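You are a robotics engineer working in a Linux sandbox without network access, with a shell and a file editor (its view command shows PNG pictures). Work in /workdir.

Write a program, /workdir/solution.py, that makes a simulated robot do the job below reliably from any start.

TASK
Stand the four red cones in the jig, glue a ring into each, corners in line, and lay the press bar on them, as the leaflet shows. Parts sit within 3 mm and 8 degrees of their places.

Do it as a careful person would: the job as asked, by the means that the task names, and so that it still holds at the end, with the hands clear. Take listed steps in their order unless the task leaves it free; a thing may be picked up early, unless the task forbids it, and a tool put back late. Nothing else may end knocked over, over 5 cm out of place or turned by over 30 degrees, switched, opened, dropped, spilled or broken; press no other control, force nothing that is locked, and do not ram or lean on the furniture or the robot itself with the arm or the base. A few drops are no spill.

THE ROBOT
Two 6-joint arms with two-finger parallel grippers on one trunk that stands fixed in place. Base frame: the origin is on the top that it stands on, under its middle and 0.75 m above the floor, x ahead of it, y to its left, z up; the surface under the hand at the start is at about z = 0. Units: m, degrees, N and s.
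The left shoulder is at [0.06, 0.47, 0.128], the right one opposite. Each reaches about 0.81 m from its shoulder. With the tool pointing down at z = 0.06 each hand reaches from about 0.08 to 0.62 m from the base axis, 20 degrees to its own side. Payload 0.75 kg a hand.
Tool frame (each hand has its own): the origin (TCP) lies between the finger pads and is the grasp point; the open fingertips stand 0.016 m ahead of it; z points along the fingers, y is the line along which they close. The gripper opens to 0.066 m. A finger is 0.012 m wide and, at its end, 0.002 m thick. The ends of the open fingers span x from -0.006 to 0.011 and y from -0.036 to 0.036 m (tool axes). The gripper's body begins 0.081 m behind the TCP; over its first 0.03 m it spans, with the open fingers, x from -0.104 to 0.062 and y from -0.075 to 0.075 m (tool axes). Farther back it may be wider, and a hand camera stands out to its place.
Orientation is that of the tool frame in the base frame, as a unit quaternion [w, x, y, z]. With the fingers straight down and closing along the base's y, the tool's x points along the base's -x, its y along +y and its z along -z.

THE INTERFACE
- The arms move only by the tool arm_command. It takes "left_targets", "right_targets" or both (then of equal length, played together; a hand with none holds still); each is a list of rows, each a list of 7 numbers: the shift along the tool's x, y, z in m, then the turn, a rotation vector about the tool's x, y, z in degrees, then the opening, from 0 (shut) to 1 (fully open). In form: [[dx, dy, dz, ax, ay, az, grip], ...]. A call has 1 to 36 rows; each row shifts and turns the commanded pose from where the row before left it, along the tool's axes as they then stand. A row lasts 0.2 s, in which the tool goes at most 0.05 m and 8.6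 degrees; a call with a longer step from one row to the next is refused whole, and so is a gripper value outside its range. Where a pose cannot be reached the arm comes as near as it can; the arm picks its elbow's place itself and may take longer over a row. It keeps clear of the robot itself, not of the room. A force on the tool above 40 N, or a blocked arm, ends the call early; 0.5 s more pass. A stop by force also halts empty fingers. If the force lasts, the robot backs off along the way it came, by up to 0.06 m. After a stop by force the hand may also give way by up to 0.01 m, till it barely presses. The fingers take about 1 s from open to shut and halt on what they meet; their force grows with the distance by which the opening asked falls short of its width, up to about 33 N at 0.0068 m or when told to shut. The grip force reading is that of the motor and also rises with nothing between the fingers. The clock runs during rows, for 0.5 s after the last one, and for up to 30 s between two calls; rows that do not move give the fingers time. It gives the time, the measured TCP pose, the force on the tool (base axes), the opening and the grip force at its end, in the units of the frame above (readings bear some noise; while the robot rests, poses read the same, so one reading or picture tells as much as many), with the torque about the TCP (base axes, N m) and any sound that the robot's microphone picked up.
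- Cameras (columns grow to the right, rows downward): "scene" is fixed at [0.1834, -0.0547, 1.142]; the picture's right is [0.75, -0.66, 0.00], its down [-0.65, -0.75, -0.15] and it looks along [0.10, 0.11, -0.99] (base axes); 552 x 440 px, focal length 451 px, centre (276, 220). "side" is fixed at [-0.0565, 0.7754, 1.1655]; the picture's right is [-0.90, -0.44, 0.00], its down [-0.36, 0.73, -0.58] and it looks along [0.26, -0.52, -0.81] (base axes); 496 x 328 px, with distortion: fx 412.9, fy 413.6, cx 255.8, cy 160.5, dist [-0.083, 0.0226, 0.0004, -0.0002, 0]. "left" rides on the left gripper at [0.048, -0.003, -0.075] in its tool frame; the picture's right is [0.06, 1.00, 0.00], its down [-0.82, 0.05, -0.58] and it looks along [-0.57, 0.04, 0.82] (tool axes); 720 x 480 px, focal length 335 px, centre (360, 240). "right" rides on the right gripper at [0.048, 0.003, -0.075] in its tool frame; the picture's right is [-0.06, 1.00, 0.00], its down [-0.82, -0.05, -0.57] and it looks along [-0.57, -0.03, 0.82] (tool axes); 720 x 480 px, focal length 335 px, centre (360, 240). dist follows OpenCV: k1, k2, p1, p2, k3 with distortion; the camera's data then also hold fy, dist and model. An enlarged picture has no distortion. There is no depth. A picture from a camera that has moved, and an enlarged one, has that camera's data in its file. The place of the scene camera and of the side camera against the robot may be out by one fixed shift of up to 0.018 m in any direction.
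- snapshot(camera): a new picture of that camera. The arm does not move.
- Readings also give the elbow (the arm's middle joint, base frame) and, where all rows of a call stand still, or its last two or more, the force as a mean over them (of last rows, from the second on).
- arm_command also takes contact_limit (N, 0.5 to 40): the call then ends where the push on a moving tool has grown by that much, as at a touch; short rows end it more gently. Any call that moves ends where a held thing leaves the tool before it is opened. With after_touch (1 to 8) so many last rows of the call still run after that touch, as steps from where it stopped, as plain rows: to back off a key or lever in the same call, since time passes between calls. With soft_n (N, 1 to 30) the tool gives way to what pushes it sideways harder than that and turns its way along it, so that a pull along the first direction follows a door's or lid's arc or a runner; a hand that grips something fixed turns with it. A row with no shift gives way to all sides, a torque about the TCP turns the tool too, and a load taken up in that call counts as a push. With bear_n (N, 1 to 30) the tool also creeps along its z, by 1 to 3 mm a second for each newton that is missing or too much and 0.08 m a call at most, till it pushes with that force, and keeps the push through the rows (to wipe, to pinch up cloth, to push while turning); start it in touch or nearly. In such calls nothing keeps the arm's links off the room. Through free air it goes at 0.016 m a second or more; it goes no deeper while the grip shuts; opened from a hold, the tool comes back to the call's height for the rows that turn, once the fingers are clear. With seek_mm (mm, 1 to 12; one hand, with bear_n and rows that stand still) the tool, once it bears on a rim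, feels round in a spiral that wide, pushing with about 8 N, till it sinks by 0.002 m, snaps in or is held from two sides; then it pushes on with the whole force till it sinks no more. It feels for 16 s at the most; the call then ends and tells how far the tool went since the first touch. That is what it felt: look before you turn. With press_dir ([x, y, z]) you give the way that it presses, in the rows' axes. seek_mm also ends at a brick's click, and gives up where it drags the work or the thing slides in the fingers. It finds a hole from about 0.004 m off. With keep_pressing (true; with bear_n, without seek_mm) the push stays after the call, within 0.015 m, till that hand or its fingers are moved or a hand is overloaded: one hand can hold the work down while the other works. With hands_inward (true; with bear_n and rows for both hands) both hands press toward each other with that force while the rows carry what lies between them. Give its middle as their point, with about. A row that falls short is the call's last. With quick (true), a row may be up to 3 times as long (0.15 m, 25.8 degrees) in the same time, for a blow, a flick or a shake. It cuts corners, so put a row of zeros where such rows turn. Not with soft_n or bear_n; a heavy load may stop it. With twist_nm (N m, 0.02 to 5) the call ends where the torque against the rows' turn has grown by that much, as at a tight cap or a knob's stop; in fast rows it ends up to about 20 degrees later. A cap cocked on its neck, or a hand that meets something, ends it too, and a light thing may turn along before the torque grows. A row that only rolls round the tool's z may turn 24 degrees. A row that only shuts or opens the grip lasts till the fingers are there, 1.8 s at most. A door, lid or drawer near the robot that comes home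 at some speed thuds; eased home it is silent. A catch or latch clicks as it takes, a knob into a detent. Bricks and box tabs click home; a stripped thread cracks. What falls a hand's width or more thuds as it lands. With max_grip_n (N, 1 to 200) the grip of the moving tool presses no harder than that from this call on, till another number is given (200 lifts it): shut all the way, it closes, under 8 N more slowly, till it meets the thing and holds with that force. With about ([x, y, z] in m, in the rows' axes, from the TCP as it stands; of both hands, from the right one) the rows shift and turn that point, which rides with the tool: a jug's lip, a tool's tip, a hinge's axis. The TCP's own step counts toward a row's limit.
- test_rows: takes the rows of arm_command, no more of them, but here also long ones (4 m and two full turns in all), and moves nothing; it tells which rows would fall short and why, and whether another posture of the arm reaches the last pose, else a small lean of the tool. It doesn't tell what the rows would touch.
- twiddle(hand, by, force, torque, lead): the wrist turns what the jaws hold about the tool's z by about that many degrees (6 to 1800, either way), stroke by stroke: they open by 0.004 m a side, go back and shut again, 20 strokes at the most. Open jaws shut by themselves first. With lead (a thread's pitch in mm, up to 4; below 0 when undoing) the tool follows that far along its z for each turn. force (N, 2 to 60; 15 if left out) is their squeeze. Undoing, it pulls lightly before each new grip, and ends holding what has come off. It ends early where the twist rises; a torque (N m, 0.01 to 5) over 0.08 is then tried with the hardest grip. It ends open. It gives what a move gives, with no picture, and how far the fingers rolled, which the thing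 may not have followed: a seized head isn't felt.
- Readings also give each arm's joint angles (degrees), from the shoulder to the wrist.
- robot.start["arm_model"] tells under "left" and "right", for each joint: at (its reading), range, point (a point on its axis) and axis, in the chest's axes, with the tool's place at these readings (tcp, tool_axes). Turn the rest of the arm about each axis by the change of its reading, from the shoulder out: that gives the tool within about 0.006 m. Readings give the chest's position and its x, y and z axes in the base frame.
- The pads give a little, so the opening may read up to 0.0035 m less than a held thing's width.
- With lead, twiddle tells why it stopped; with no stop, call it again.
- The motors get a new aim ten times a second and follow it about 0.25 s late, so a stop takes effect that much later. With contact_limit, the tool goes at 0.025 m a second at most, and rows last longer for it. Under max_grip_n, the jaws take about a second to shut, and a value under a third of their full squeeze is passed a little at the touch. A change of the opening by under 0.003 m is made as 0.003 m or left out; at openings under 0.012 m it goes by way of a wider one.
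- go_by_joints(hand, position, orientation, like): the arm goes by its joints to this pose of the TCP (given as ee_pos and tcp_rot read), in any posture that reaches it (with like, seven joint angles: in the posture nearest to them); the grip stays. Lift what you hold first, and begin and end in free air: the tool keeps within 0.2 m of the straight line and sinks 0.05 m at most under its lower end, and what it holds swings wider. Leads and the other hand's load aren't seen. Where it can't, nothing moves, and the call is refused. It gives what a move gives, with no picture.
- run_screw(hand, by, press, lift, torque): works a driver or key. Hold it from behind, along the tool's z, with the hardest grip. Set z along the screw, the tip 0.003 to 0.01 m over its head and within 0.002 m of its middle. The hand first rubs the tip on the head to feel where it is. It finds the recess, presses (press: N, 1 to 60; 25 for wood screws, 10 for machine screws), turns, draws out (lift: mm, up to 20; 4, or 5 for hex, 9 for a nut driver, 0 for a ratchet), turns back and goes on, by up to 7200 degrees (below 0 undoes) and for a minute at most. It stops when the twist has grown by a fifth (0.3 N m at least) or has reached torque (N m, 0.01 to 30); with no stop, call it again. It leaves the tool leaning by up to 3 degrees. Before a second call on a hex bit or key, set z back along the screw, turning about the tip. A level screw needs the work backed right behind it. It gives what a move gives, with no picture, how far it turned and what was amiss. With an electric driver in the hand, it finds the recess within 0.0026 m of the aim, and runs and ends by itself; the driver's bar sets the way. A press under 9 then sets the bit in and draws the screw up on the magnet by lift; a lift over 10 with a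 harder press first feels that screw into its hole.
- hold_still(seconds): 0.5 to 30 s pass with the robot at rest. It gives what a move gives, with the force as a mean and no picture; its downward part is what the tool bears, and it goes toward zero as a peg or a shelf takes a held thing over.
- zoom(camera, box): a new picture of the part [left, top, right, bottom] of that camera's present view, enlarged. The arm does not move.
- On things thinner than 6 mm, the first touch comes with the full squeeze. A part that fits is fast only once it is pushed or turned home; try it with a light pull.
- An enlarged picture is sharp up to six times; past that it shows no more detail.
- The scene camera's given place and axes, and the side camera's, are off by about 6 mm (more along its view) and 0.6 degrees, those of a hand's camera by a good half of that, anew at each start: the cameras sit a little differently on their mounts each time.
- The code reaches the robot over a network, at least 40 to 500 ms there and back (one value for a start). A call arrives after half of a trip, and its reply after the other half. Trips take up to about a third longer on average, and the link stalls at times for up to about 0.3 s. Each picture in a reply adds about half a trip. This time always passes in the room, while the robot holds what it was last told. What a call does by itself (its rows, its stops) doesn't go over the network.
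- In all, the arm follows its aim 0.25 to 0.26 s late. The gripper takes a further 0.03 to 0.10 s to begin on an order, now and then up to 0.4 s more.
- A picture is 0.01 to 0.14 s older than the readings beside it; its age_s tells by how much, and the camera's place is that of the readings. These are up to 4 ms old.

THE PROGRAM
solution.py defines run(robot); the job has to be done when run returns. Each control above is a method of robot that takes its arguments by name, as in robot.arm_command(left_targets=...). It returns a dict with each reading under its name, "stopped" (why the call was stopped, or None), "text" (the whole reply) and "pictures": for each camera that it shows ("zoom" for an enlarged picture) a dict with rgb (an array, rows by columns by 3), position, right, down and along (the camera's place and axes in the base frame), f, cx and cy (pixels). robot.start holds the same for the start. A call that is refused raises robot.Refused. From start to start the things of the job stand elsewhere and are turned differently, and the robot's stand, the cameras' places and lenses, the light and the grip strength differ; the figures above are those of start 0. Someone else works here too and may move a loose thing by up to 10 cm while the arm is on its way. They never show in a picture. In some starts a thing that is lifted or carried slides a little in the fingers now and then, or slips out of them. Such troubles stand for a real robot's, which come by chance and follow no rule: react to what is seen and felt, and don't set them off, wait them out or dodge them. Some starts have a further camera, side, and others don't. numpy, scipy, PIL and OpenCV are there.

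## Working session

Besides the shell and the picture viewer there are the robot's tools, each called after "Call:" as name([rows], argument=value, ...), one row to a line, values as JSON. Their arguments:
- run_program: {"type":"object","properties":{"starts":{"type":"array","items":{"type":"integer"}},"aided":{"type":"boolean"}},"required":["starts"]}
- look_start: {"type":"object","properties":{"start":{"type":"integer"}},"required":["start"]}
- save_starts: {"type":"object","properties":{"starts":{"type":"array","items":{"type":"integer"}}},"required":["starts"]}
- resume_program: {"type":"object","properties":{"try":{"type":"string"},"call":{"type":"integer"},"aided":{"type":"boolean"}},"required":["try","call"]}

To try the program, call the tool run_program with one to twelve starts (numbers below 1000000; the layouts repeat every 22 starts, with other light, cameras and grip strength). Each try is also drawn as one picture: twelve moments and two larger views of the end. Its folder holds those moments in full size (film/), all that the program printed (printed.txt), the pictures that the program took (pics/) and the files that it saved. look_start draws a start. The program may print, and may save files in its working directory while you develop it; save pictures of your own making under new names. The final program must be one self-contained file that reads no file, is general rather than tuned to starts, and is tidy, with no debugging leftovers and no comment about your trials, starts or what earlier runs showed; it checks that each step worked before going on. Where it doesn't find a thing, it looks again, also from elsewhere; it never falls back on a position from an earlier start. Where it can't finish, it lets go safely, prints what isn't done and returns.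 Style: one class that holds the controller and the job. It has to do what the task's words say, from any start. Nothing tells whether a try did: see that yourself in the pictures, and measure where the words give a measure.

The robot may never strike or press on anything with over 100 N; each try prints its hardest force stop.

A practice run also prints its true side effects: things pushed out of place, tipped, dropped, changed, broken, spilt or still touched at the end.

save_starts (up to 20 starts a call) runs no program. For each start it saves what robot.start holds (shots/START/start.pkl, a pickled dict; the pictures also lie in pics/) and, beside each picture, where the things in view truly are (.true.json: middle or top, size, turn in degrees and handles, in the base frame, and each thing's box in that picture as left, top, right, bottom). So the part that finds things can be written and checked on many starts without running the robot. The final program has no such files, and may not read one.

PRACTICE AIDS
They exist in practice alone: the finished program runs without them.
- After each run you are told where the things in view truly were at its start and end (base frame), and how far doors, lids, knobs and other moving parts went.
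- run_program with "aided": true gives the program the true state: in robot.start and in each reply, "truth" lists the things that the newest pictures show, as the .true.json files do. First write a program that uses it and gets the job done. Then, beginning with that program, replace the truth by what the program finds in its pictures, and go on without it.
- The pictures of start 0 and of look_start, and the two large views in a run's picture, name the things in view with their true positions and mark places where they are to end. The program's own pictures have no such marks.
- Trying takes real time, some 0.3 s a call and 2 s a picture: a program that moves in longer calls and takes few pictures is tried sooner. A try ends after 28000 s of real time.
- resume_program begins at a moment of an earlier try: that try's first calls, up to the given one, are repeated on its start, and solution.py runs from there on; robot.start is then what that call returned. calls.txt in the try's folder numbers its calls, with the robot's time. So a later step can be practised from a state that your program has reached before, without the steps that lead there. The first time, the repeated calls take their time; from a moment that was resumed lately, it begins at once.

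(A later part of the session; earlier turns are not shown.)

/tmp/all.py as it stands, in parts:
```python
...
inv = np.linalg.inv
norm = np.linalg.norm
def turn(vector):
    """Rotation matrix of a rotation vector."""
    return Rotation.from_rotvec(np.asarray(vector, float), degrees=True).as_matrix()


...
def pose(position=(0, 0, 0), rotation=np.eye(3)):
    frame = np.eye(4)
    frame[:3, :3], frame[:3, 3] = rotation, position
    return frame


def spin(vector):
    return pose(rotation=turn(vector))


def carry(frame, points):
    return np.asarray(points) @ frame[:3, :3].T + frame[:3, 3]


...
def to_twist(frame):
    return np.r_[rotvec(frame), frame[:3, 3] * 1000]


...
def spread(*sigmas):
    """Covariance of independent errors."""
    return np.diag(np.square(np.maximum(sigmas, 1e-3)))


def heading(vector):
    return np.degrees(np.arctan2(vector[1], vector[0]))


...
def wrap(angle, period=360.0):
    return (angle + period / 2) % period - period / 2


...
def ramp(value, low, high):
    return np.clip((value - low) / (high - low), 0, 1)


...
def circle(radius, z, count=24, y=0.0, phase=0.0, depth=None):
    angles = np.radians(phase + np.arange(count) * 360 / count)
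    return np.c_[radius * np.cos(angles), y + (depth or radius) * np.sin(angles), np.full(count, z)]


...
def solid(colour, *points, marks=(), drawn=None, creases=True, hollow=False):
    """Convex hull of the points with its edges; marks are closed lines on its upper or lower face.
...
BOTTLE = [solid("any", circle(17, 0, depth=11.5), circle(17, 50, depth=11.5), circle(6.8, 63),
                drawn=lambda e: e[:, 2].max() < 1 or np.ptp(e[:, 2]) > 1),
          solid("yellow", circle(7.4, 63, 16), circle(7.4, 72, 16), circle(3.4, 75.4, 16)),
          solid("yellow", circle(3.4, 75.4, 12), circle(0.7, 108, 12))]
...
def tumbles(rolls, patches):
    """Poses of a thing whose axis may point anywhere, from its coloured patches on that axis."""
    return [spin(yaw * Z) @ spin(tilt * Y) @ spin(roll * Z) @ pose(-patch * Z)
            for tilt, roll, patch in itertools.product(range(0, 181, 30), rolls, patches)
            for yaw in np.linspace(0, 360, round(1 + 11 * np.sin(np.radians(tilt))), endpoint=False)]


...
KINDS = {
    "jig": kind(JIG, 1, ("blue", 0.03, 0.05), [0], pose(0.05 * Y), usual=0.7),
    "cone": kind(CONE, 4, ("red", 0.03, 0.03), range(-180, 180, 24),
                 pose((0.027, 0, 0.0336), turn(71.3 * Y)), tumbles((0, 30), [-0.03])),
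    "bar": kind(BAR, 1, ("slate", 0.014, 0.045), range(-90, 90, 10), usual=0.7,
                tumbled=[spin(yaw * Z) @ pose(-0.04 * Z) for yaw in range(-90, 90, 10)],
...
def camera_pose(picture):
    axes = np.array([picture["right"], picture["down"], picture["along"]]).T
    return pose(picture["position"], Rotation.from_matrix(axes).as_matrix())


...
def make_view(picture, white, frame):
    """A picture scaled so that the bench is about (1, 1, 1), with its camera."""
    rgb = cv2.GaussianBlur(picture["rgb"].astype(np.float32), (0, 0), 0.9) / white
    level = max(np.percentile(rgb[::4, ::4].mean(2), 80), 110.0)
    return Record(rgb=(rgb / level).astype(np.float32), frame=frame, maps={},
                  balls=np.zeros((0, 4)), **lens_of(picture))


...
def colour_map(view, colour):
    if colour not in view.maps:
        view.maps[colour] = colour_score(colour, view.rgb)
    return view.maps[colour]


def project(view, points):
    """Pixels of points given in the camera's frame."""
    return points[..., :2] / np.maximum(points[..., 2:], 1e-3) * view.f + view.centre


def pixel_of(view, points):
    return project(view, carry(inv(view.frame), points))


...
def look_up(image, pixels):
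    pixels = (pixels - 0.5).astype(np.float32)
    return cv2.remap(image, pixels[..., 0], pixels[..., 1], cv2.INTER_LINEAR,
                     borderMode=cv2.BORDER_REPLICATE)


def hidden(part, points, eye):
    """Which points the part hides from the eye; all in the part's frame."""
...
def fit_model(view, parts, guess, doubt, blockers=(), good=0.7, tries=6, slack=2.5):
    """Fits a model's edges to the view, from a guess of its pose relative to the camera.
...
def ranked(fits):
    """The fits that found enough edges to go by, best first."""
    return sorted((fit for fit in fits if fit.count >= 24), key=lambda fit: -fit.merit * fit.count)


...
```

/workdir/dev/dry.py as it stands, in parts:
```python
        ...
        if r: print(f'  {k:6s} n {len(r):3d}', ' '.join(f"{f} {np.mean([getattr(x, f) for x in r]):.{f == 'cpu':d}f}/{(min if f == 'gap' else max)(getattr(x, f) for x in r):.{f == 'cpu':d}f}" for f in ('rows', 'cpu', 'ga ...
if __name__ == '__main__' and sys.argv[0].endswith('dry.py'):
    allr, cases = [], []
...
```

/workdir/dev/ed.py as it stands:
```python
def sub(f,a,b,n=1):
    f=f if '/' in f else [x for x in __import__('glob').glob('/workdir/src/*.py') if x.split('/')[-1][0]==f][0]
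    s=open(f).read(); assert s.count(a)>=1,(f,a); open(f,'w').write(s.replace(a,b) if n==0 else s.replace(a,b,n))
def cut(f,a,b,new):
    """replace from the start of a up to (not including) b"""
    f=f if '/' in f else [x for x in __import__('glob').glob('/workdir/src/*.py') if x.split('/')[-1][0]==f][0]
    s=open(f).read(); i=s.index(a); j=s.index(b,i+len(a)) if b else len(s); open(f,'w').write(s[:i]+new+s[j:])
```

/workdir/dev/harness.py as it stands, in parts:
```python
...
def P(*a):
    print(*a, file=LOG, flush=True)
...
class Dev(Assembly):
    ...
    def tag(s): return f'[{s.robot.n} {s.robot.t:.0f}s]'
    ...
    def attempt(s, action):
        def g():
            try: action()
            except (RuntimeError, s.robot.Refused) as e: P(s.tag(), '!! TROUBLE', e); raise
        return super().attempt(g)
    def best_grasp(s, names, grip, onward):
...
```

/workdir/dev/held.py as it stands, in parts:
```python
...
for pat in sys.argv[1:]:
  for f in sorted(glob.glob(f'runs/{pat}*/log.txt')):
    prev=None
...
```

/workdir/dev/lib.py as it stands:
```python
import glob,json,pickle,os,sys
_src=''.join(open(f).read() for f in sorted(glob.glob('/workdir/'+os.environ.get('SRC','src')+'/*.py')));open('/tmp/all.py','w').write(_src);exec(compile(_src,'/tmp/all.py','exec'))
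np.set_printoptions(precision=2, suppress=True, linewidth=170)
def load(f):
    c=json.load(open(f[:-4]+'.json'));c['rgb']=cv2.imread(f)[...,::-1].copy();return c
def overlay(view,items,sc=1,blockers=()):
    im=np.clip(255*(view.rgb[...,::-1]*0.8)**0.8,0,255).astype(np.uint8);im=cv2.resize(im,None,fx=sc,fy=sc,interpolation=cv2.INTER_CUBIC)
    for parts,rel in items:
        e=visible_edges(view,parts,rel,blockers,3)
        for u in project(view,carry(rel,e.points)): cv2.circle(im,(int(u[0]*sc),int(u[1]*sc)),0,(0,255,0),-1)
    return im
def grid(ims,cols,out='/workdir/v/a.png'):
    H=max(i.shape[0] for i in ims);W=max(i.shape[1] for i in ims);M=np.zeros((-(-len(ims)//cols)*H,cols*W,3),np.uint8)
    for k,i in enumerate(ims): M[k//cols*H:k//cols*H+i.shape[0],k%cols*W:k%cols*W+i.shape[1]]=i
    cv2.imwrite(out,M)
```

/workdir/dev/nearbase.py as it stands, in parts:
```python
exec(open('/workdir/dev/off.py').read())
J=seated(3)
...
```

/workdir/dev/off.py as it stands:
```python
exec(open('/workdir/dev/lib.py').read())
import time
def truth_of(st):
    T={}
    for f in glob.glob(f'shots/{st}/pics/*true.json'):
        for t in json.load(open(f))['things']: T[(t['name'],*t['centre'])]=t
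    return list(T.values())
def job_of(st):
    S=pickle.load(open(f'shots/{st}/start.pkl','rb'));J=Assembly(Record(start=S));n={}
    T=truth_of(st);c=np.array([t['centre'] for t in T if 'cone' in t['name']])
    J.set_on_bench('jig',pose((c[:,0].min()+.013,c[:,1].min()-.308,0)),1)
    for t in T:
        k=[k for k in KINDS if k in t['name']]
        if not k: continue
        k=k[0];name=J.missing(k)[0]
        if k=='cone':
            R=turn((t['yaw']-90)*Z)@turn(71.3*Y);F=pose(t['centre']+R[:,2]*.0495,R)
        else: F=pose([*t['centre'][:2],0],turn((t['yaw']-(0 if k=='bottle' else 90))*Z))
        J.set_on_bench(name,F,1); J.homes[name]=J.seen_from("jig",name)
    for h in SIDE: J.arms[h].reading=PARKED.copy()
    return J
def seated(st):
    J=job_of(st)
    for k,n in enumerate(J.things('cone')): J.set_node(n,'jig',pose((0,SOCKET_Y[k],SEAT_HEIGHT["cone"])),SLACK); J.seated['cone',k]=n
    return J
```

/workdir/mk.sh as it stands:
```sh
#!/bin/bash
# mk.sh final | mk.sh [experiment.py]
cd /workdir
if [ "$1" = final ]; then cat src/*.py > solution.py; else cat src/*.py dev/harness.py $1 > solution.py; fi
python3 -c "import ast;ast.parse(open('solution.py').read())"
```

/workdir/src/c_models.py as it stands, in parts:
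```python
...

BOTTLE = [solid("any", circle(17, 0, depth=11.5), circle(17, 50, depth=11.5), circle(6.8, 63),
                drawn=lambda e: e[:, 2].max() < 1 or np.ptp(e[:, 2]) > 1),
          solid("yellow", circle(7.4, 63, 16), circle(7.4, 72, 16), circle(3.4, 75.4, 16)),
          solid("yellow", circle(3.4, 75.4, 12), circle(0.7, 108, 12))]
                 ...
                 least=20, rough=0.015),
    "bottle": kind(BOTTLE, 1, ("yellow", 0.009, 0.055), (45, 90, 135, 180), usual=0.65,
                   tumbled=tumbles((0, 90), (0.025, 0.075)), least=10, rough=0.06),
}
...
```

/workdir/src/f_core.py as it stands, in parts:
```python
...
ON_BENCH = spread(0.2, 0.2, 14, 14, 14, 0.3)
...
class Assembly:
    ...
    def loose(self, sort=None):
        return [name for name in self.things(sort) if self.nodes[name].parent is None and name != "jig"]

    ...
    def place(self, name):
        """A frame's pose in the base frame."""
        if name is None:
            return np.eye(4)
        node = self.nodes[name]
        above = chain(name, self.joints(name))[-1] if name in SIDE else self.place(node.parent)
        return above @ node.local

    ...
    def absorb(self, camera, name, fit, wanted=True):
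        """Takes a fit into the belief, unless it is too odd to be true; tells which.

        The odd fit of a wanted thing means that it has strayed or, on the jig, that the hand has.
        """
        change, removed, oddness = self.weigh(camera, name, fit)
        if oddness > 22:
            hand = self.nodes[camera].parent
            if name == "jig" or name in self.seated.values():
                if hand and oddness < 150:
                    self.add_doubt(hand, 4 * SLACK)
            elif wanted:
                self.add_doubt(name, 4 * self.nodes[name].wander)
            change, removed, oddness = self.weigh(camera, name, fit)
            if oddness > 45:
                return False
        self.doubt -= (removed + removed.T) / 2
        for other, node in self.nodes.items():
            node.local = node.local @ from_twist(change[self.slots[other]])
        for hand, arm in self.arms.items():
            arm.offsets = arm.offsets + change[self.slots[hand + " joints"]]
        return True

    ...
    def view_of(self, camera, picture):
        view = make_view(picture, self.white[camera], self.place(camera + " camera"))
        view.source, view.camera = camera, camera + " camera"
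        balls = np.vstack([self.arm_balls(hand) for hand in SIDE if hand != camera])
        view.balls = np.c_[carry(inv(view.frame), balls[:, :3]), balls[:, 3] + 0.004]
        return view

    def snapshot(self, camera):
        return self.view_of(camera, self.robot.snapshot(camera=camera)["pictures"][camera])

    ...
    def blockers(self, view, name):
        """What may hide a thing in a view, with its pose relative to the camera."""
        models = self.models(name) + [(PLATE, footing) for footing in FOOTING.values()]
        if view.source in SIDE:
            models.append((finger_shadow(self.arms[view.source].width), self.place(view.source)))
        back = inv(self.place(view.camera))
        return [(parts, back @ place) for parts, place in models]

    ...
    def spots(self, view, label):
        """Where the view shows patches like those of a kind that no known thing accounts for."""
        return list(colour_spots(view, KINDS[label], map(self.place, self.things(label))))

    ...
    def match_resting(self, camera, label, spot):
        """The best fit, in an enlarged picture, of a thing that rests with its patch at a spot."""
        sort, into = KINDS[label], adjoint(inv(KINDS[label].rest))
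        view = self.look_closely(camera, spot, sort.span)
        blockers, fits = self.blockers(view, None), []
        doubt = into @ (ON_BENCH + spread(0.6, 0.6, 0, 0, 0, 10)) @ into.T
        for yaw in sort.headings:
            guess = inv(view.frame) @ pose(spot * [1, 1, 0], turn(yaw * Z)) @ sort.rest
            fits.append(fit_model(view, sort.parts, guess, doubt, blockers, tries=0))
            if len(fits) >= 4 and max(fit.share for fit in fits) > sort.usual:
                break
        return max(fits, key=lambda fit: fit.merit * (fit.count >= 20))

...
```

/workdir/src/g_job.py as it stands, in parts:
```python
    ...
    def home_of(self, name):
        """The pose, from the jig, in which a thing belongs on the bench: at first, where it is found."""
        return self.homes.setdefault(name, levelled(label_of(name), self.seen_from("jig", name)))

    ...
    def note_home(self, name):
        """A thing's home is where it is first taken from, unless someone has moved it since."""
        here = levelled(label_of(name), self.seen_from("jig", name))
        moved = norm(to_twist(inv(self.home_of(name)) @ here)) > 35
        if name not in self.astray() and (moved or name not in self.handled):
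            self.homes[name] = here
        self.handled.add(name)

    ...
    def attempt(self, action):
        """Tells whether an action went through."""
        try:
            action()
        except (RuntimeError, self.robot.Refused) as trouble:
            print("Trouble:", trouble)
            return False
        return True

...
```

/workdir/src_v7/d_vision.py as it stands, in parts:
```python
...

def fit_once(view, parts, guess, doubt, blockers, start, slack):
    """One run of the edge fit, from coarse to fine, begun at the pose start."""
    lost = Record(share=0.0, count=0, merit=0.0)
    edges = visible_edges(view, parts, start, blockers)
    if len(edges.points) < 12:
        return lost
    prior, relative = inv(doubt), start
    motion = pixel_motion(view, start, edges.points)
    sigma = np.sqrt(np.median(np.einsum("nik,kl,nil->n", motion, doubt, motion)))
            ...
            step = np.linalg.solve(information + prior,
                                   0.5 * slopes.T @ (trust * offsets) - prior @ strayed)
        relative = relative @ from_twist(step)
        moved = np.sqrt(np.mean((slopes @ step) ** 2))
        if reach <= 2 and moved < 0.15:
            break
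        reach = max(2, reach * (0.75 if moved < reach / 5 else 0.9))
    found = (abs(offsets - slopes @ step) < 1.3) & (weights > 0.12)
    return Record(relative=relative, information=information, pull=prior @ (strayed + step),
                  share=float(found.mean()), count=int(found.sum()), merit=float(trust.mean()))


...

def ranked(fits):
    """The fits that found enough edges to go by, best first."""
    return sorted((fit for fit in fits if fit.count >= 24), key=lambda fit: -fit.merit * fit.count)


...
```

```bash
cd /workdir; cat > dev/label.py <<'EOF'
exec(open('/workdir/dev/off.py').read())
import re
YAW={51:-53,52:-78,53:-117,54:-104,55:-108,56:-106,57:-80,58:-96,59:-70,60:-127,61:-89,62:-99}
def picmap(d):
    calls=[int(l.split()[0]) for l in open(d+'/calls.txt') if l.split()[-1] in('snapshot','zoom')]
    pics=sorted(f for f in glob.glob(d+'/pics/*.png') if not f.split('/')[-1].startswith('000'))
    assert len(calls)==len(pics),(len(calls),len(pics))
    return dict(zip(calls,pics))
def case(st):
    d=f'runs/056_start{st}'; J=job_of(3); J.__dict__.update(pickle.load(open(sorted(glob.glob(d+'/cp_*stand_cone*'))[-1],'rb')))
    log=open(d+'/log.txt').read(); log=log[log.index("== pick ['bottle']"):]
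    ns=[int(n) for n in re.findall(r'\[(\d+) \d+s\]\s+fit right bottle',log[:log.index('grip right 0 ')])]
    M=picmap(d); return J,[M[n] for n in ns]
def view_for(J,f):
    p=load(f); v=make_view(p,J.white['right'],camera_pose(p)); return v
if __name__=='__main__':
  ims=[]
  for st in YAW:
    J,fs=case(st); P=pose(J.place('bottle')[:3,3],turn(YAW[st]*Z))
    best=None
    for f in fs[-2:]:
      v=view_for(J,f)
      fit=fit_model(v,BOTTLE,inv(v.frame)@P,spread(4,4,.3,14,14,14),good=.9,tries=12)
      if fit.share and (best is None or fit.share>best[0].share-.05): best=fit,v
    if not best: print(st,'lost'); continue
    fit,v=best; P=v.frame@fit.relative
    th,z=np.meshgrid(np.radians(np.arange(-200,20,1.)),np.arange(60,-1,-.5))
    pts=np.dstack([17*np.cos(th),11.5*np.sin(th),z])/1000
    nrm=np.dstack([np.cos(th)/17,np.sin(th)/11.5,0*z])@P[:3,:3].T
    W=carry(P,pts); im=look_up(v.rgb,pixel_of(v,W))*(((v.frame[:3,3]-W)*nrm).sum(2)>0)[...,None]
    im=cv2.resize((255*(im[...,::-1]*.8).clip(0,1)).astype(np.uint8),None,fx=2,fy=2)
    for a in (-150,-120,-90,-60,-30): im[:,2*(a+200)]=(255,0,0)
    for h in (10,20,30,40,50): im[4*(60-h)]=(255,0,0)
    ims.append(cv2.putText(im,f'{st} {fit.share:.2f}',(5,20),0,.6,(255,0,255),2))
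  grid(ims,3)
EOF
OMP_NUM_THREADS=1 python3 dev/label.py
```

```text
(no output)
```

View /workdir/v/a.png

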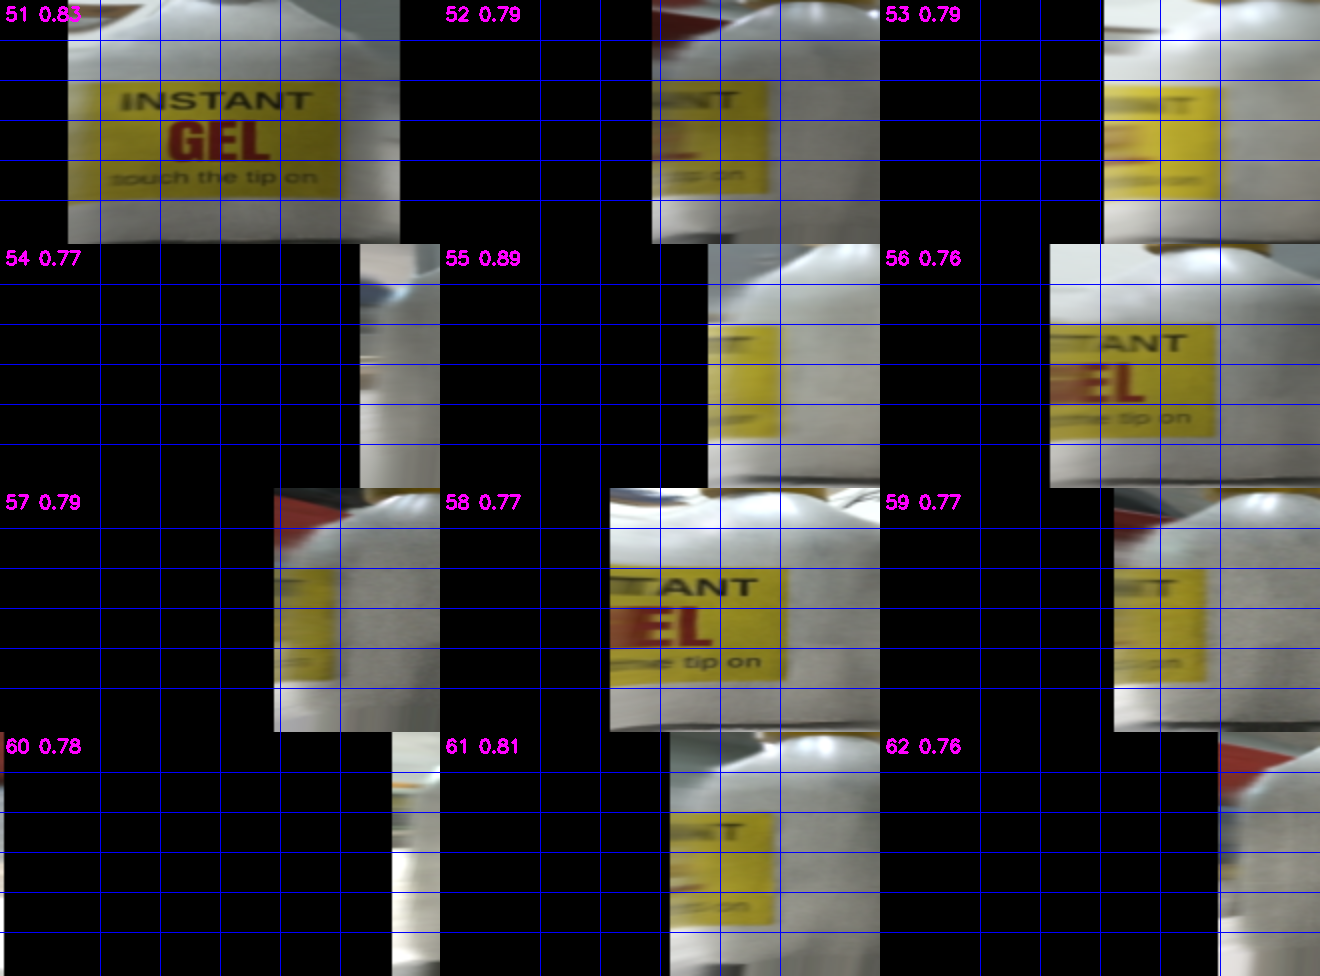

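```bash
cd /workdir; cp -r src src_v8; cat dev/ed.py; cat > /tmp/e8.py <<'EOF'
exec(open('/workdir/dev/ed.py').read())
sub('c','''          solid("yellow", circle(7.4, 63, 16)''','''          solid("yellow", *(circle(17.4, z, depth=11.9)[14:23] for z in (11, 39))),
          solid("yellow", circle(7.4, 63, 16)''')
sub('c','(45, 90, 135, 180), usual=0.65','range(-180, 180, 30), usual=0.65')
sub('c','tumbles((0, 90), (0.025, 0.075))','tumbles(range(0, 360, 90), (0.025, 0.075))')
sub('f','if len(fits) >= 4 and max','if len(fits) >= 12 and max')
EOF
python3 /tmp/e8.py
cat > dev/label2.py <<'EOF'
exec(open('/workdir/dev/label.py').read().split("if __name__")[0])
ims=[]
for st in YAW:
    d=f'runs/056_start{st}'; J,fs=case(st); M=picmap(d)
    n=int(re.findall(r'\[(\d+) \d+s\]\s+fit scene bottle',open(d+'/log.txt').read())[0])
    P0=J.place('bottle'); out=[]
    J.__dict__.update(pickle.load(open(sorted(glob.glob(d+'/cp_*prepare*'))[0],'rb')))
    cands=[k for k in M if k<=n and 'zoom' in M[k]]
    for k in cands[::-1]:
        v=J.view_of('scene',load(M[k]))
        if norm(pixel_of(v,P0[:3,3]+.055*Z)-v.size/2)<100: break
    J.look_closely=lambda *a:v; del J.nodes['bottle']
    t=time.process_time(); fit=J.match_resting('scene','bottle',P0[:3,3]+.055*Z); t=time.process_time()-t
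    P=v.frame@fit.relative; y=heading(P[:,0])
    s=f'{st} old {wrap(heading(P0[:,0])-YAW[st],180):.0f} scene {wrap(y-YAW[st]):.0f} sh {fit.share:.2f} n {fit.count} cpu {t:.1f} | hand'
    ims.append(cv2.resize(overlay(v,[(BOTTLE,fit.relative)]),(360,287)))
    P=pose(P0[:3,3],turn(y*Z))
    for f in fs:
        v=view_for(J,f); fit=fit_model(v,BOTTLE,inv(v.frame)@P,spread(3,3,10,10,10,10),good=.78)
        if fit.share: s+=f' {wrap(heading((v.frame@fit.relative)[:,0])-YAW[st]):.0f}/{fit.share:.2f}'
    print(s)
grid(ims,4)
EOF
OMP_NUM_THREADS=1 python3 dev/label2.py
```

```text
def sub(f,a,b,n=1):
    f=f if '/' in f else [x for x in __import__('glob').glob('/workdir/src/*.py') if x.split('/')[-1][0]==f][0]
    s=open(f).read(); assert s.count(a)>=1,(f,a); open(f,'w').write(s.replace(a,b) if n==0 else s.replace(a,b,n))
def cut(f,a,b,new):
    """replace from the start of a up to (not including) b"""
    f=f if '/' in f else [x for x in __import__('glob').glob('/workdir/src/*.py') if x.split('/')[-1][0]==f][0]
    s=open(f).read(); i=s.index(a); j=s.index(b,i+len(a)) if b else len(s); open(f,'w').write(s[:i]+new+s[j:])
51 old 12 scene 6 sh 0.74 n 64 cpu 0.6 | hand -4/0.93 -4/0.87 -3/0.87 -4/0.88 -4/0.84 -3/0.84
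52 old -5 scene 6 sh 0.78 n 67 cpu 0.6 | hand -6/0.87 -6/0.81 -5/0.78
53 old -14 scene 3 sh 0.82 n 69 cpu 0.6 | hand -2/0.80 -0/0.79 0/0.69
54 old -46 scene 167 sh 0.80 n 61 cpu 0.7 | hand 170/0.54 174/0.52 177/0.55
55 old 11 scene 6 sh 0.75 n 66 cpu 0.6 | hand 0/0.89 -1/0.85 -1/0.84
56 old 62 scene -165 sh 0.85 n 57 cpu 0.6 | hand -173/0.66 -174/0.65 -176/0.59
57 old 78 scene 171 sh 0.72 n 56 cpu 0.6 | hand 174/0.63 169/0.60 177/0.57
58 old -52 scene 157 sh 0.80 n 47 cpu 0.5 | hand 152/0.63 152/0.61 -171/0.68
59 old 11 scene 5 sh 0.79 n 65 cpu 0.5 | hand -7/0.88 -6/0.82 -6/0.83
60 old 45 scene -136 sh 0.77 n 60 cpu 0.6 | hand -150/0.56 -157/0.45 -156/0.41
61 old 43 scene 116 sh 0.80 n 53 cpu 0.6 | hand 115/0.54 119/0.47 114/0.51
62 old -42 scene 5 sh 0.67 n 52 cpu 0.5 | hand -4/0.80 -5/0.67 -6/0.72
```

View /workdir/v/a.png

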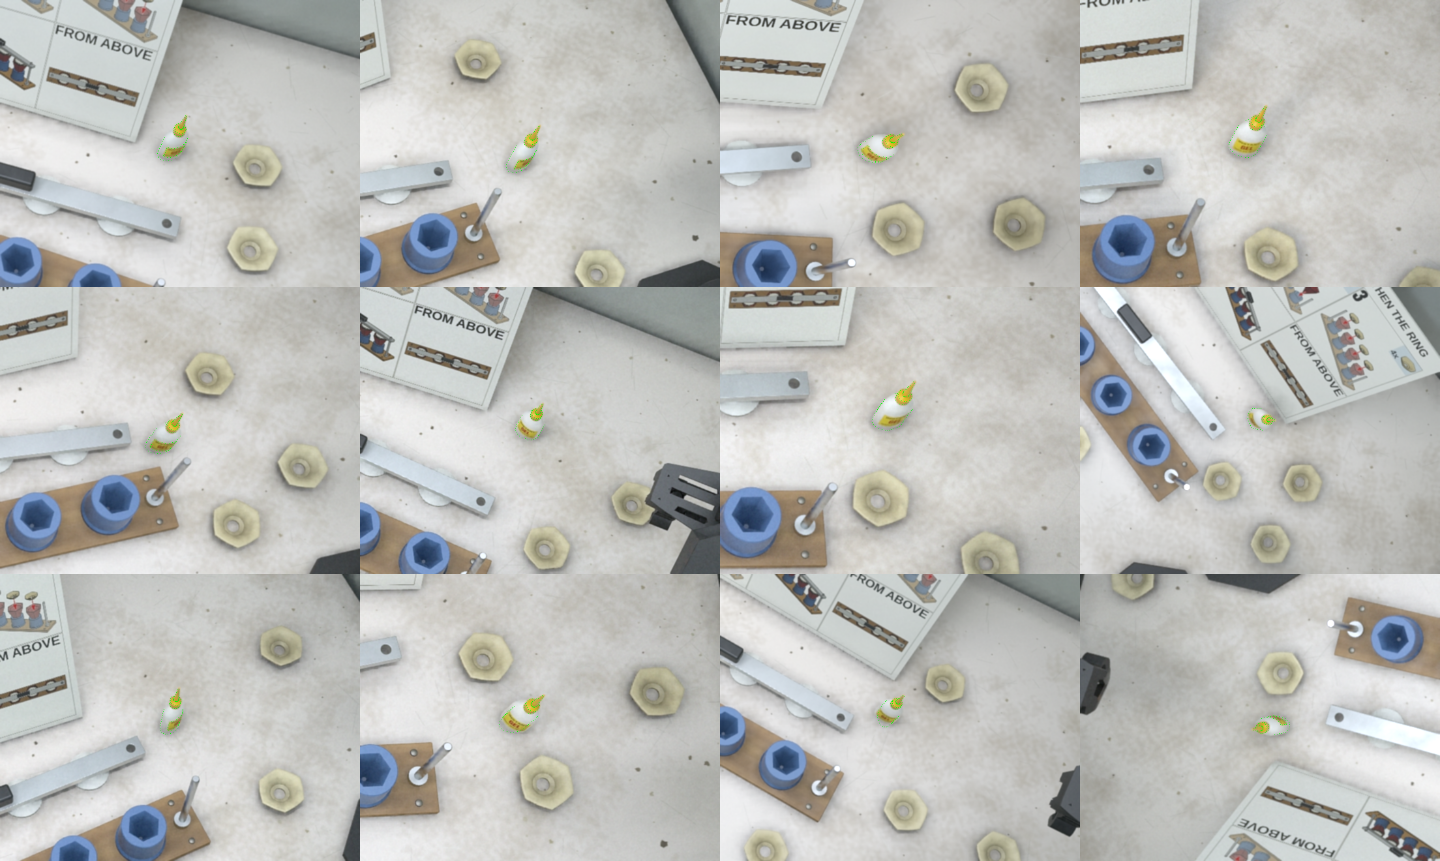

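```bash
cd /workdir; cat > dev/label3.py <<'EOF'
exec(open('/workdir/dev/label.py').read().split("if __name__")[0])
ims=[]
for st in YAW:
    d=f'runs/056_start{st}'; J,fs=case(st); M=picmap(d)
    n=int(re.findall(r'\[(\d+) \d+s\]\s+fit scene bottle',open(d+'/log.txt').read())[0])
    P0=J.place('bottle'); out=[]
    J.__dict__.update(pickle.load(open(sorted(glob.glob(d+'/cp_*prepare*'))[0],'rb')))
    for k in [k for k in M if k<=n and 'zoom' in M[k]][::-1]:
        v=J.view_of('scene',load(M[k]))
        if norm(pixel_of(v,P0[:3,3]+.055*Z)-v.size/2)<100: break
    del J.nodes['bottle']; sort=KINDS['bottle']
    spot=J.spots(v,'bottle'); spot=min(spot,key=lambda s:norm((s-P0[:3,3])[:2]))
    fits=[fit_model(v,BOTTLE,inv(v.frame)@pose(spot*[1,1,0],turn(y*Z)),ON_BENCH+spread(.6,.6,0,0,0,10),J.blockers(v,None),tries=0) for y in sort.headings]
    fits=ranked(fits)
    print(st,f'f {v.f:.0f}',((spot-P0[:3,3])[:2]*1e3).round(),[f'{wrap(heading((v.frame@f.relative)[:,0])-YAW[st]):.0f}:{f.merit*f.count:.1f}/{f.share:.2f}' for f in fits[:8]])
    u=pixel_of(v,P0[:3,3]+.055*Z).astype(int)*4; ims.append(overlay(v,[(BOTTLE,fits[0].relative)],4)[u[1]-180:u[1]+180,u[0]-180:u[0]+180])
grid(ims,4)
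EOF
OMP_NUM_THREADS=1 python3 dev/label3.py
```

```text
51 f 1331 [7. 3.] ['6:13.3/0.76', '3:12.7/0.74', '171:11.4/0.76', '83:10.1/0.71', '143:9.0/0.71', '57:8.8/0.58', '-95:8.7/0.60', '112:8.0/0.66']
52 f 1331 [ 2. -5.] ['3:16.9/0.81', '6:16.8/0.80', '48:12.7/0.77', '172:12.0/0.71', '-71:11.6/0.64', '-162:11.5/0.70', '-124:11.5/0.67', '107:11.2/0.70']
53 f 1495 [ 5. -2.] ['3:16.7/0.82', '175:13.0/0.80', '-29:12.1/0.67', '148:11.1/0.74', '117:11.0/0.70', '25:10.9/0.63', '-122:10.8/0.65', '90:10.1/0.65']
54 f 1575 [ 8. -5.] ['8:16.8/0.74', '-13:16.2/0.72', '167:15.5/0.80', '135:14.6/0.79', '-103:12.7/0.67', '109:12.5/0.70', '-43:12.4/0.64', '41:12.2/0.65']
55 f 1350 [ 6. -6.] ['6:15.2/0.76', '3:14.2/0.76', '-71:10.4/0.61', '107:10.3/0.69', '-41:10.2/0.61', '138:9.9/0.72', '170:9.8/0.73', '47:9.6/0.64']
56 f 1694 [ 8. -2.] ['-9:18.6/0.80', '13:18.3/0.77', '-165:15.3/0.84', '-130:14.9/0.81', '-76:14.8/0.77', '166:14.2/0.79', '108:13.6/0.74', '48:13.5/0.69']
57 f 1612 [ 6. -3.] ['3:14.7/0.79', '5:14.3/0.77', '170:11.9/0.72', '53:11.3/0.65', '137:11.1/0.71', '108:10.2/0.66', '76:10.1/0.63', '-82:9.6/0.58']
58 f 1039 [3. 2.] ['-112:12.0/0.76', '126:11.0/0.82', '5:10.9/0.72', '156:10.8/0.80', '95:10.3/0.78', '67:10.2/0.73', '-22:10.2/0.68', '-144:9.9/0.73']
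59 f 1794 [ 7. -3.] ['5:14.3/0.78', '-170:11.7/0.79', '131:11.6/0.76', '-139:10.9/0.70', '32:10.4/0.71', '99:10.3/0.76', '-115:10.1/0.64', '69:9.8/0.70']
60 f 1601 [ 5. -4.] ['5:18.7/0.77', '-14:18.0/0.71', '-136:17.9/0.78', '12:15.6/0.70', '-117:15.3/0.74', '-50:15.0/0.66', '159:15.0/0.75', '-73:14.5/0.65']
61 f 1155 [6. 4.] ['25:10.7/0.68', '116:10.6/0.80', '3:10.4/0.64', '-120:8.4/0.65', '178:8.3/0.72', '149:8.1/0.67', '-148:8.1/0.63', '58:8.1/0.63']
62 f 1305 [-2. -3.] ['5:10.5/0.66', '161:8.6/0.70', '129:8.6/0.78', '98:8.4/0.70', '-51:8.2/0.66', '69:8.2/0.66', '-18:7.6/0.57', '-172:7.4/0.71']
```

View /workdir/v/a.png

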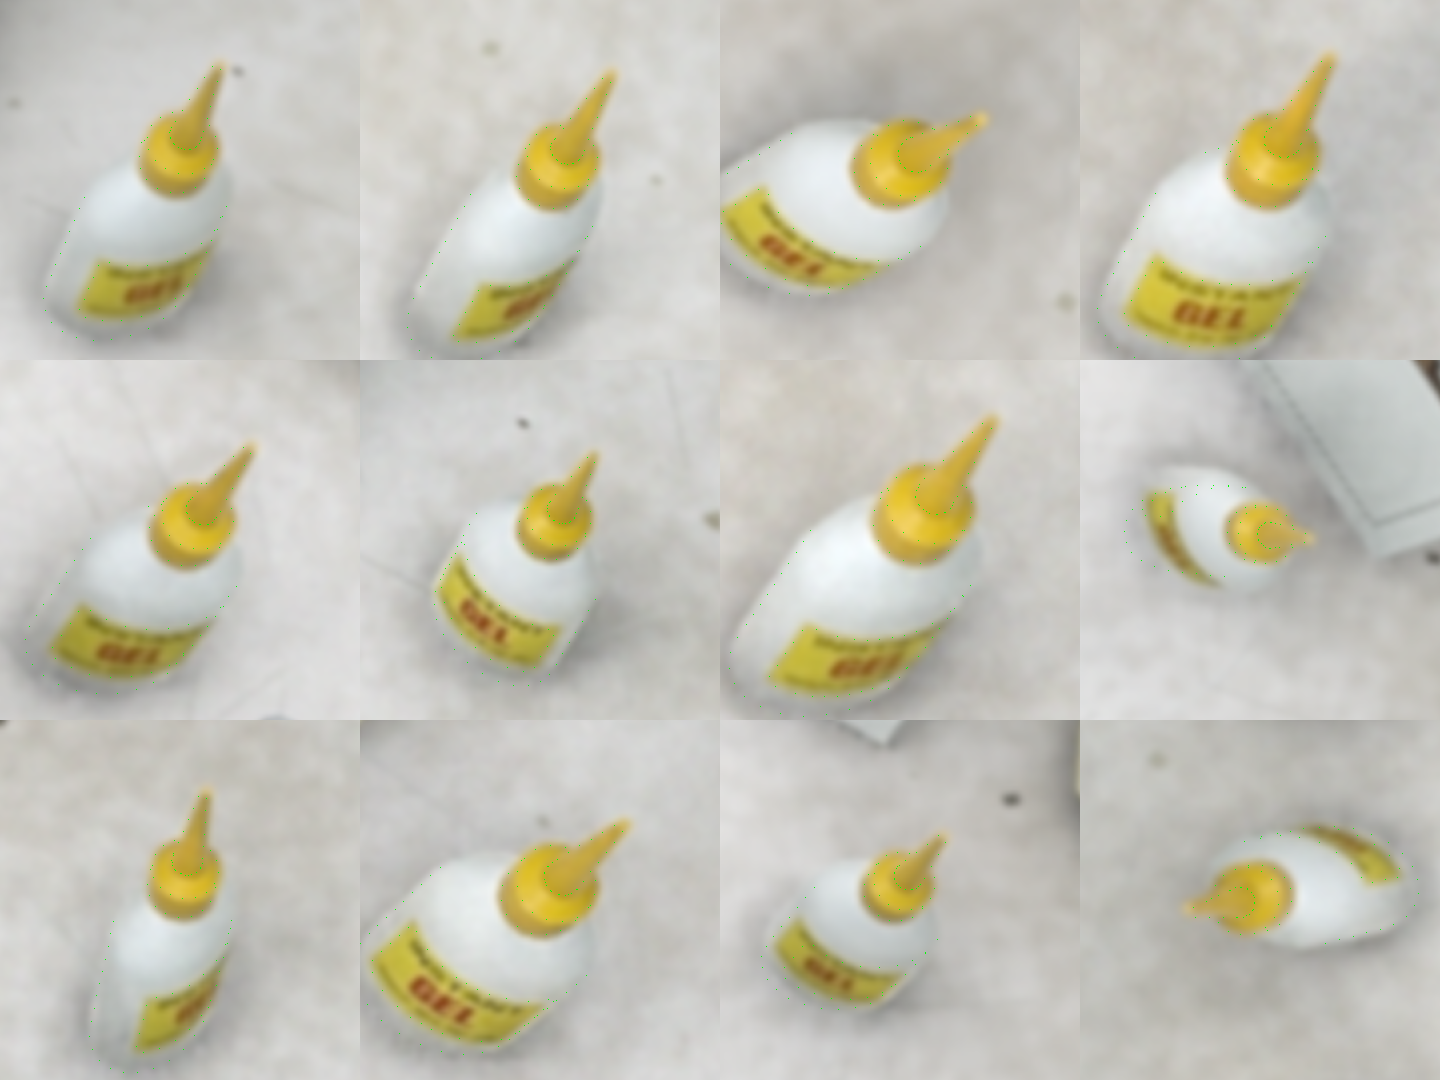

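```bash
cd /workdir; cat > /tmp/e9.py <<'EOF'
exec(open('/workdir/dev/ed.py').read())
sub('c','''BOTTLE = [solid(''','''# The bottle is oval; its label covers a third of a band round its body, on the side of -y.
LABELLED = abs(np.arange(24) - 18) <= 4
BAND = np.array([circle(17.4, z, depth=11.9) for z in np.linspace(11, 39, 6)])
BOTTLE = [solid(''')
sub('c','''solid("yellow", *(circle(17.4, z, depth=11.9)[14:23] for z in (11, 39))),''','''solid("yellow", BAND[0, LABELLED], BAND[-1, LABELLED]),''')
sub('d','''def ranked(fits):''','''def label_match(view, relative):
    """How well the yellow on a bottle's body lies where its label should, from -1 to 1."""
    band = BAND[1:-1] / 1000
    facing = ~hidden(BOTTLE[0], band[1], inv(relative)[:3, 3])
    yellow = look_up(colour_map(view, "yellow"), project(view, carry(relative, band))).mean(0)
    return (np.where(LABELLED, 1, -1) * (2 * ramp(yellow, 0, 0.5) - 1))[facing].sum() / max(facing.sum(), 1)


def ranked(fits):''')
sub('f','''        return max(fits, key=lambda fit: fit.merit * (fit.count >= 20))''','''        return max(fits, key=lambda fit: fit.count >= 20 and (
            fit.merit * (2 + label_match(view, fit.relative) if label == "bottle" else 1)))''')
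EOF
python3 /tmp/e9.py
sed -i 's|fits=ranked(fits)|fits=sorted(ranked(fits),key=lambda f:-f.merit*(2+label_match(v,f.relative)))|; s|{f.merit\*f.count:.1f}|{f.merit:.2f}/{label_match(v,f.relative):.2f}|; s|fits\[:8\]|fits[:6]|' dev/label3.py; OMP_NUM_THREADS=1 python3 dev/label3.py
```

```text
51 f 1331 [7. 3.] ['6:0.20/0.79/0.76', '3:0.20/0.72/0.74', '57:0.19/0.34/0.58', '143:0.18/0.38/0.71', '171:0.20/0.01/0.76', '83:0.19/0.09/0.71']
52 f 1331 [ 2. -5.] ['6:0.24/0.72/0.80', '3:0.24/0.60/0.81', '107:0.22/0.60/0.70', '139:0.21/0.48/0.71', '76:0.20/0.24/0.70', '172:0.22/0.06/0.71']
53 f 1495 [ 5. -2.] ['3:0.24/0.87/0.82', '-29:0.20/0.54/0.67', '25:0.20/0.54/0.63', '117:0.22/0.17/0.70', '148:0.22/0.14/0.74', '-62:0.19/0.40/0.57']
54 f 1575 [ 8. -5.] ['8:0.25/0.89/0.74', '-13:0.23/0.71/0.72', '41:0.22/0.42/0.65', '167:0.25/-0.01/0.80', '-43:0.20/0.43/0.64', '135:0.24/-0.10/0.79']
55 f 1350 [ 6. -6.] ['6:0.23/0.84/0.76', '3:0.21/0.75/0.76', '-41:0.18/0.52/0.61', '-71:0.19/0.24/0.61', '138:0.19/0.18/0.72', '47:0.18/0.33/0.64']
56 f 1694 [ 8. -2.] ['13:0.27/0.86/0.77', '-9:0.27/0.86/0.80', '48:0.23/0.25/0.69', '-165:0.27/-0.13/0.84', '-43:0.22/0.22/0.61', '-102:0.24/-0.12/0.76']
57 f 1612 [ 6. -3.] ['5:0.21/0.78/0.77', '3:0.21/0.74/0.79', '53:0.20/0.46/0.65', '137:0.21/0.39/0.71', '108:0.20/0.23/0.66', '170:0.21/0.04/0.72']
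58 f 1039 [3. 2.] ['126:0.22/0.48/0.82', '156:0.23/0.33/0.80', '5:0.20/0.49/0.72', '-112:0.22/0.16/0.76', '-22:0.20/0.37/0.68', '95:0.20/0.26/0.78']
59 f 1794 [ 7. -3.] ['5:0.22/0.65/0.78', '131:0.21/0.57/0.76', '99:0.19/0.53/0.76', '32:0.19/0.58/0.71', '69:0.19/0.29/0.70', '-17:0.18/0.29/0.62']
60 f 1601 [ 5. -4.] ['-14:0.28/0.83/0.71', '5:0.27/0.86/0.77', '12:0.24/0.88/0.70', '-50:0.25/0.29/0.66', '159:0.28/-0.00/0.75', '99:0.26/-0.08/0.68']
61 f 1155 [6. 4.] ['3:0.20/0.79/0.64', '25:0.19/0.52/0.68', '-24:0.15/0.68/0.59', '149:0.19/0.00/0.67', '116:0.20/-0.23/0.80', '178:0.18/-0.03/0.72']
62 f 1305 [-2. -3.] ['5:0.20/0.57/0.66', '98:0.18/0.53/0.70', '129:0.17/0.61/0.78', '161:0.18/0.39/0.70', '69:0.18/0.42/0.66', '36:0.16/0.28/0.52']
```

```bash
cd /workdir; cat > /tmp/e10.py <<'EOF'
exec(open('/workdir/dev/ed.py').read())
cut('d','def label_match','def ranked(fits)','')
sub('d','''def fit_once(''','''def label_match(view, relative):
    """The share of the band round a bottle's body that is yellow, or not, as its pose says."""
    band = BAND[1:-1] / 1000
    facing = ~hidden(BOTTLE[0], band[1], inv(relative)[:3, 3])
    yellow = look_up(colour_map(view, "yellow"), project(view, carry(relative, band))).mean(0)
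    return abs(ramp(yellow, 0, 0.5) - ~LABELLED)[facing].sum() / max(facing.sum(), 1)


def faces_otherwise(view, relative):
    """Whether a bottle's label shows that it is turned about its axis from a pose."""
    matches = [label_match(view, relative @ spin(yaw * Z)) for yaw in range(0, 360, 30)]
    return max(matches) > matches[0] + 0.2


def fit_once(''')
sub('d','''    return Record(relative=relative, information=information, pull=prior @ (strayed + step),
                  share=float(found.mean()), count=int(found.sum()), merit=float(trust.mean()))''','''    merit = trust.mean() * (0.3 + 0.8 * label_match(view, relative) if parts is BOTTLE else 1)
    return Record(relative=relative, information=information, pull=prior @ (strayed + step),
                  share=float(found.mean()), count=int(found.sum()), merit=float(merit))''')
sub('f','''        return max(fits, key=lambda fit: fit.count >= 20 and (
            fit.merit * (2 + label_match(view, fit.relative) if label == "bottle" else 1)))''','''        return max(fits, key=lambda fit: fit.merit * (fit.count >= 20))''')
sub('f','''            return False
        return self.absorb(view.camera, name, fit, wanted)''','''            return False
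        if wanted and name in self.loose("bottle") and faces_otherwise(view, fit.relative):
            return False
        return self.absorb(view.camera, name, fit, wanted)''')
EOF
python3 /tmp/e10.py
cat > dev/label4.py <<'EOF'
exec(open('/workdir/dev/label.py').read().split("if __name__")[0])
for st in YAW:
    J,fs=case(st); P0=J.place('bottle')
    for f in fs[:1]+fs[-1:]:
        v=view_for(J,f); s=f'{st}'
        R=fit_model(v,BOTTLE,inv(v.frame)@pose(P0[:3,3],turn(YAW[st]*Z)),spread(3,3,3,10,10,10),good=.8,tries=12).relative
        for dy in (0,20,-20,45,-45,90,-90,135,-135,180):
            fit=fit_model(v,BOTTLE,R@spin(dy*Z),spread(2,2,10,5,5,5),good=.78)
            if fit.share: s+=f' {to_twist(inv(R)@fit.relative)[2]:4.0f}/{fit.share:.2f}/{label_match(v,fit.relative):.1f}{"X" if faces_otherwise(v,fit.relative) else " "}'
        print(s)
EOF
OMP_NUM_THREADS=1 python3 dev/label4.py
```

```text
51   -1/0.93/1.0    -0/0.92/1.0    -2/0.94/1.0    59/0.78/0.8    -3/0.93/1.0    65/0.74/0.7X -114/0.75/0.2X  150/0.79/0.1X -140/0.85/0.3X  179/0.91/0.4X
51   -0/0.84/0.9    -0/0.84/0.9    -1/0.84/0.9     0/0.85/0.9    -1/0.84/0.9    58/0.69/0.8  -131/0.80/0.2X  158/0.76/0.2X -134/0.79/0.2X -178/0.83/0.4X
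52   -1/0.88/1.0    -1/0.88/1.0   -15/0.80/0.9    -0/0.88/1.0   -29/0.70/0.7X  108/0.51/0.4X  -89/0.64/0.9   115/0.54/0.5X -145/0.64/0.6X -177/0.68/0.4X
52   -0/0.78/0.9    -0/0.78/0.9    -0/0.78/1.0    -0/0.77/0.9   -31/0.61/0.6X  111/0.49/0.4X  -91/0.53/0.9   155/0.56/0.2X -156/0.57/0.6X -172/0.56/0.5X
53   -0/0.82/1.0     0/0.81/1.0    -1/0.80/1.0     1/0.81/1.0   -32/0.65/0.8   110/0.44/0.4X  -92/0.52/0.9   122/0.48/0.5X -144/0.57/0.7X -179/0.61/0.3X
53    0/0.68/0.9     0/0.69/0.9    -0/0.69/0.9     0/0.69/0.9   -29/0.65/0.8   110/0.39/0.4X  -88/0.40/0.9   117/0.38/0.4X -146/0.49/0.6X  172/0.52/0.4X
54   -3/0.70/0.9     1/0.71/0.9   -10/0.64/0.9    49/0.56/0.6X  -46/0.66/1.0    93/0.55/0.4X  -82/0.72/0.9   132/0.48/0.4X -134/0.47/0.6X  177/0.56/0.3X
54   -1/0.69/0.9     0/0.69/0.9    -5/0.67/0.9    12/0.66/0.8    -9/0.77/1.0    87/0.50/0.4X  -80/0.63/0.9   158/0.49/0.3X -102/0.47/0.8   179/0.54/0.3X
55   -0/0.89/0.9     2/0.89/0.9    -2/0.89/1.0    29/0.76/0.8    -4/0.88/1.0    91/0.42/0.4X  -91/0.57/0.9   131/0.57/0.4X -143/0.66/0.6X -177/0.71/0.4X
55   -0/0.84/1.0     0/0.81/1.0     0/0.81/1.0     0/0.81/1.0    -7/0.70/0.9    77/0.38/0.4X  -87/0.54/0.9   130/0.46/0.4X -152/0.63/0.5X -178/0.62/0.4X
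56   -1/0.83/1.0    -0/0.84/1.0    -1/0.83/1.0     3/0.83/0.9    -2/0.82/1.0    87/0.64/0.6X  -68/0.76/0.5X  119/0.64/0.3X -135/0.69/0.7  -172/0.72/0.4X
56    2/0.73/0.9    -0/0.67/1.0    -0/0.61/1.0     2/0.72/0.9   -38/0.68/0.8X   97/0.42/0.5X  -63/0.63/0.5X   99/0.44/0.5X -169/0.67/0.5X -175/0.59/0.5X
57   -1/0.87/1.0    -0/0.87/1.0    -1/0.88/1.0     0/0.87/1.0    -2/0.88/1.0    89/0.43/0.4X  -92/0.56/0.9   124/0.56/0.4X -141/0.64/0.7   178/0.67/0.3X
57   -0/0.83/1.0    -0/0.82/1.0    -1/0.81/1.0    21/0.67/0.8    -1/0.83/1.0    38/0.53/0.6X  -89/0.57/0.9   128/0.51/0.4X -144/0.52/0.6X  179/0.57/0.3X
58    0/0.86/0.9     1/0.95/0.9     0/0.87/0.9     1/0.94/0.9   -43/0.80/0.7X   92/0.57/0.5X  -52/0.85/0.6X  136/0.64/0.2X -135/0.63/0.8  -177/0.72/0.4X
58    0/0.78/0.9     0/0.77/0.9     0/0.78/0.9     0/0.77/0.9   -61/0.66/0.5X   85/0.48/0.5X  -69/0.72/0.5X  118/0.58/0.3X -175/0.69/0.5X -177/0.69/0.5X
59   -1/0.87/1.0    -0/0.88/1.0   -18/0.78/0.9    -0/0.87/0.9   -37/0.75/0.7X  107/0.55/0.4X  -89/0.64/0.9   119/0.53/0.5X -150/0.68/0.6X  175/0.66/0.4X
59   -0/0.82/1.0    -0/0.83/1.0    -0/0.83/1.0    20/0.63/0.8    -1/0.84/1.0   119/0.57/0.4X  -91/0.65/0.9   120/0.57/0.4X -151/0.55/0.6X -175/0.56/0.4X
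60   -3/0.83/1.0     5/0.78/1.0   -19/0.85/1.0    30/0.68/0.9   -35/0.84/1.0    89/0.53/0.5X  -91/0.53/0.7X  145/0.63/0.3X -138/0.46/0.4X  177/0.61/0.4X
60   -4/0.79/1.0     5/0.70/1.0   -16/0.76/1.0    15/0.63/0.9   -35/0.74/1.0   112/0.43/0.4X  -57/0.53/0.9   145/0.51/0.3X -143/0.41/0.4X  175/0.55/0.4X
61   -0/0.88/0.9    -0/0.89/0.9    -1/0.89/1.0     0/0.89/0.9    -1/0.88/1.0   108/0.48/0.4X  -90/0.60/0.9   121/0.55/0.5X -147/0.62/0.6X -177/0.67/0.4X
61   -0/0.79/1.0    -0/0.78/1.0   -15/0.79/0.9     0/0.78/1.0    -0/0.78/1.0   116/0.51/0.4X  -84/0.57/0.9   119/0.50/0.4X -153/0.54/0.6X -175/0.58/0.4X
62   -3/0.78/0.9    -1/0.71/0.8    -9/0.72/0.9    49/0.56/0.5X  -42/0.71/1.0    79/0.56/0.4X -101/0.68/0.9   139/0.52/0.4X -132/0.50/0.7X  177/0.64/0.4X
62   -2/0.72/0.9    -2/0.72/0.9    -3/0.71/0.9    -0/0.72/0.9    -5/0.68/0.9    97/0.45/0.3X  -87/0.53/0.9   169/0.54/0.3X -170/0.53/0.4X  179/0.55/0.3X
```

```bash
cd /workdir; cat > /tmp/e11.py <<'EOF'
exec(open('/workdir/dev/ed.py').read())
sub('g','moved = norm(to_twist(inv(self.home_of(name)) @ here)) > 35','moved = norm((here - self.home_of(name))[:3, 3]) > 0.03')
sub('g','except (RuntimeError, self.robot.Refused) as trouble:','except (RuntimeError, LookupError, ValueError, self.robot.Refused) as trouble:')
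sub('/workdir/dev/harness.py',"""P(s.tag(), '!! TROUBLE', e); raise""","""P(s.tag(), '!! TROUBLE', e); raise
            except Exception: P(s.tag(), '!! TROUBLE BUG', traceback.format_exc()); print(traceback.format_exc()[-500:]); raise""")
EOF
python3 /tmp/e11.py; ./mk.sh
```

```text
(no output)
```

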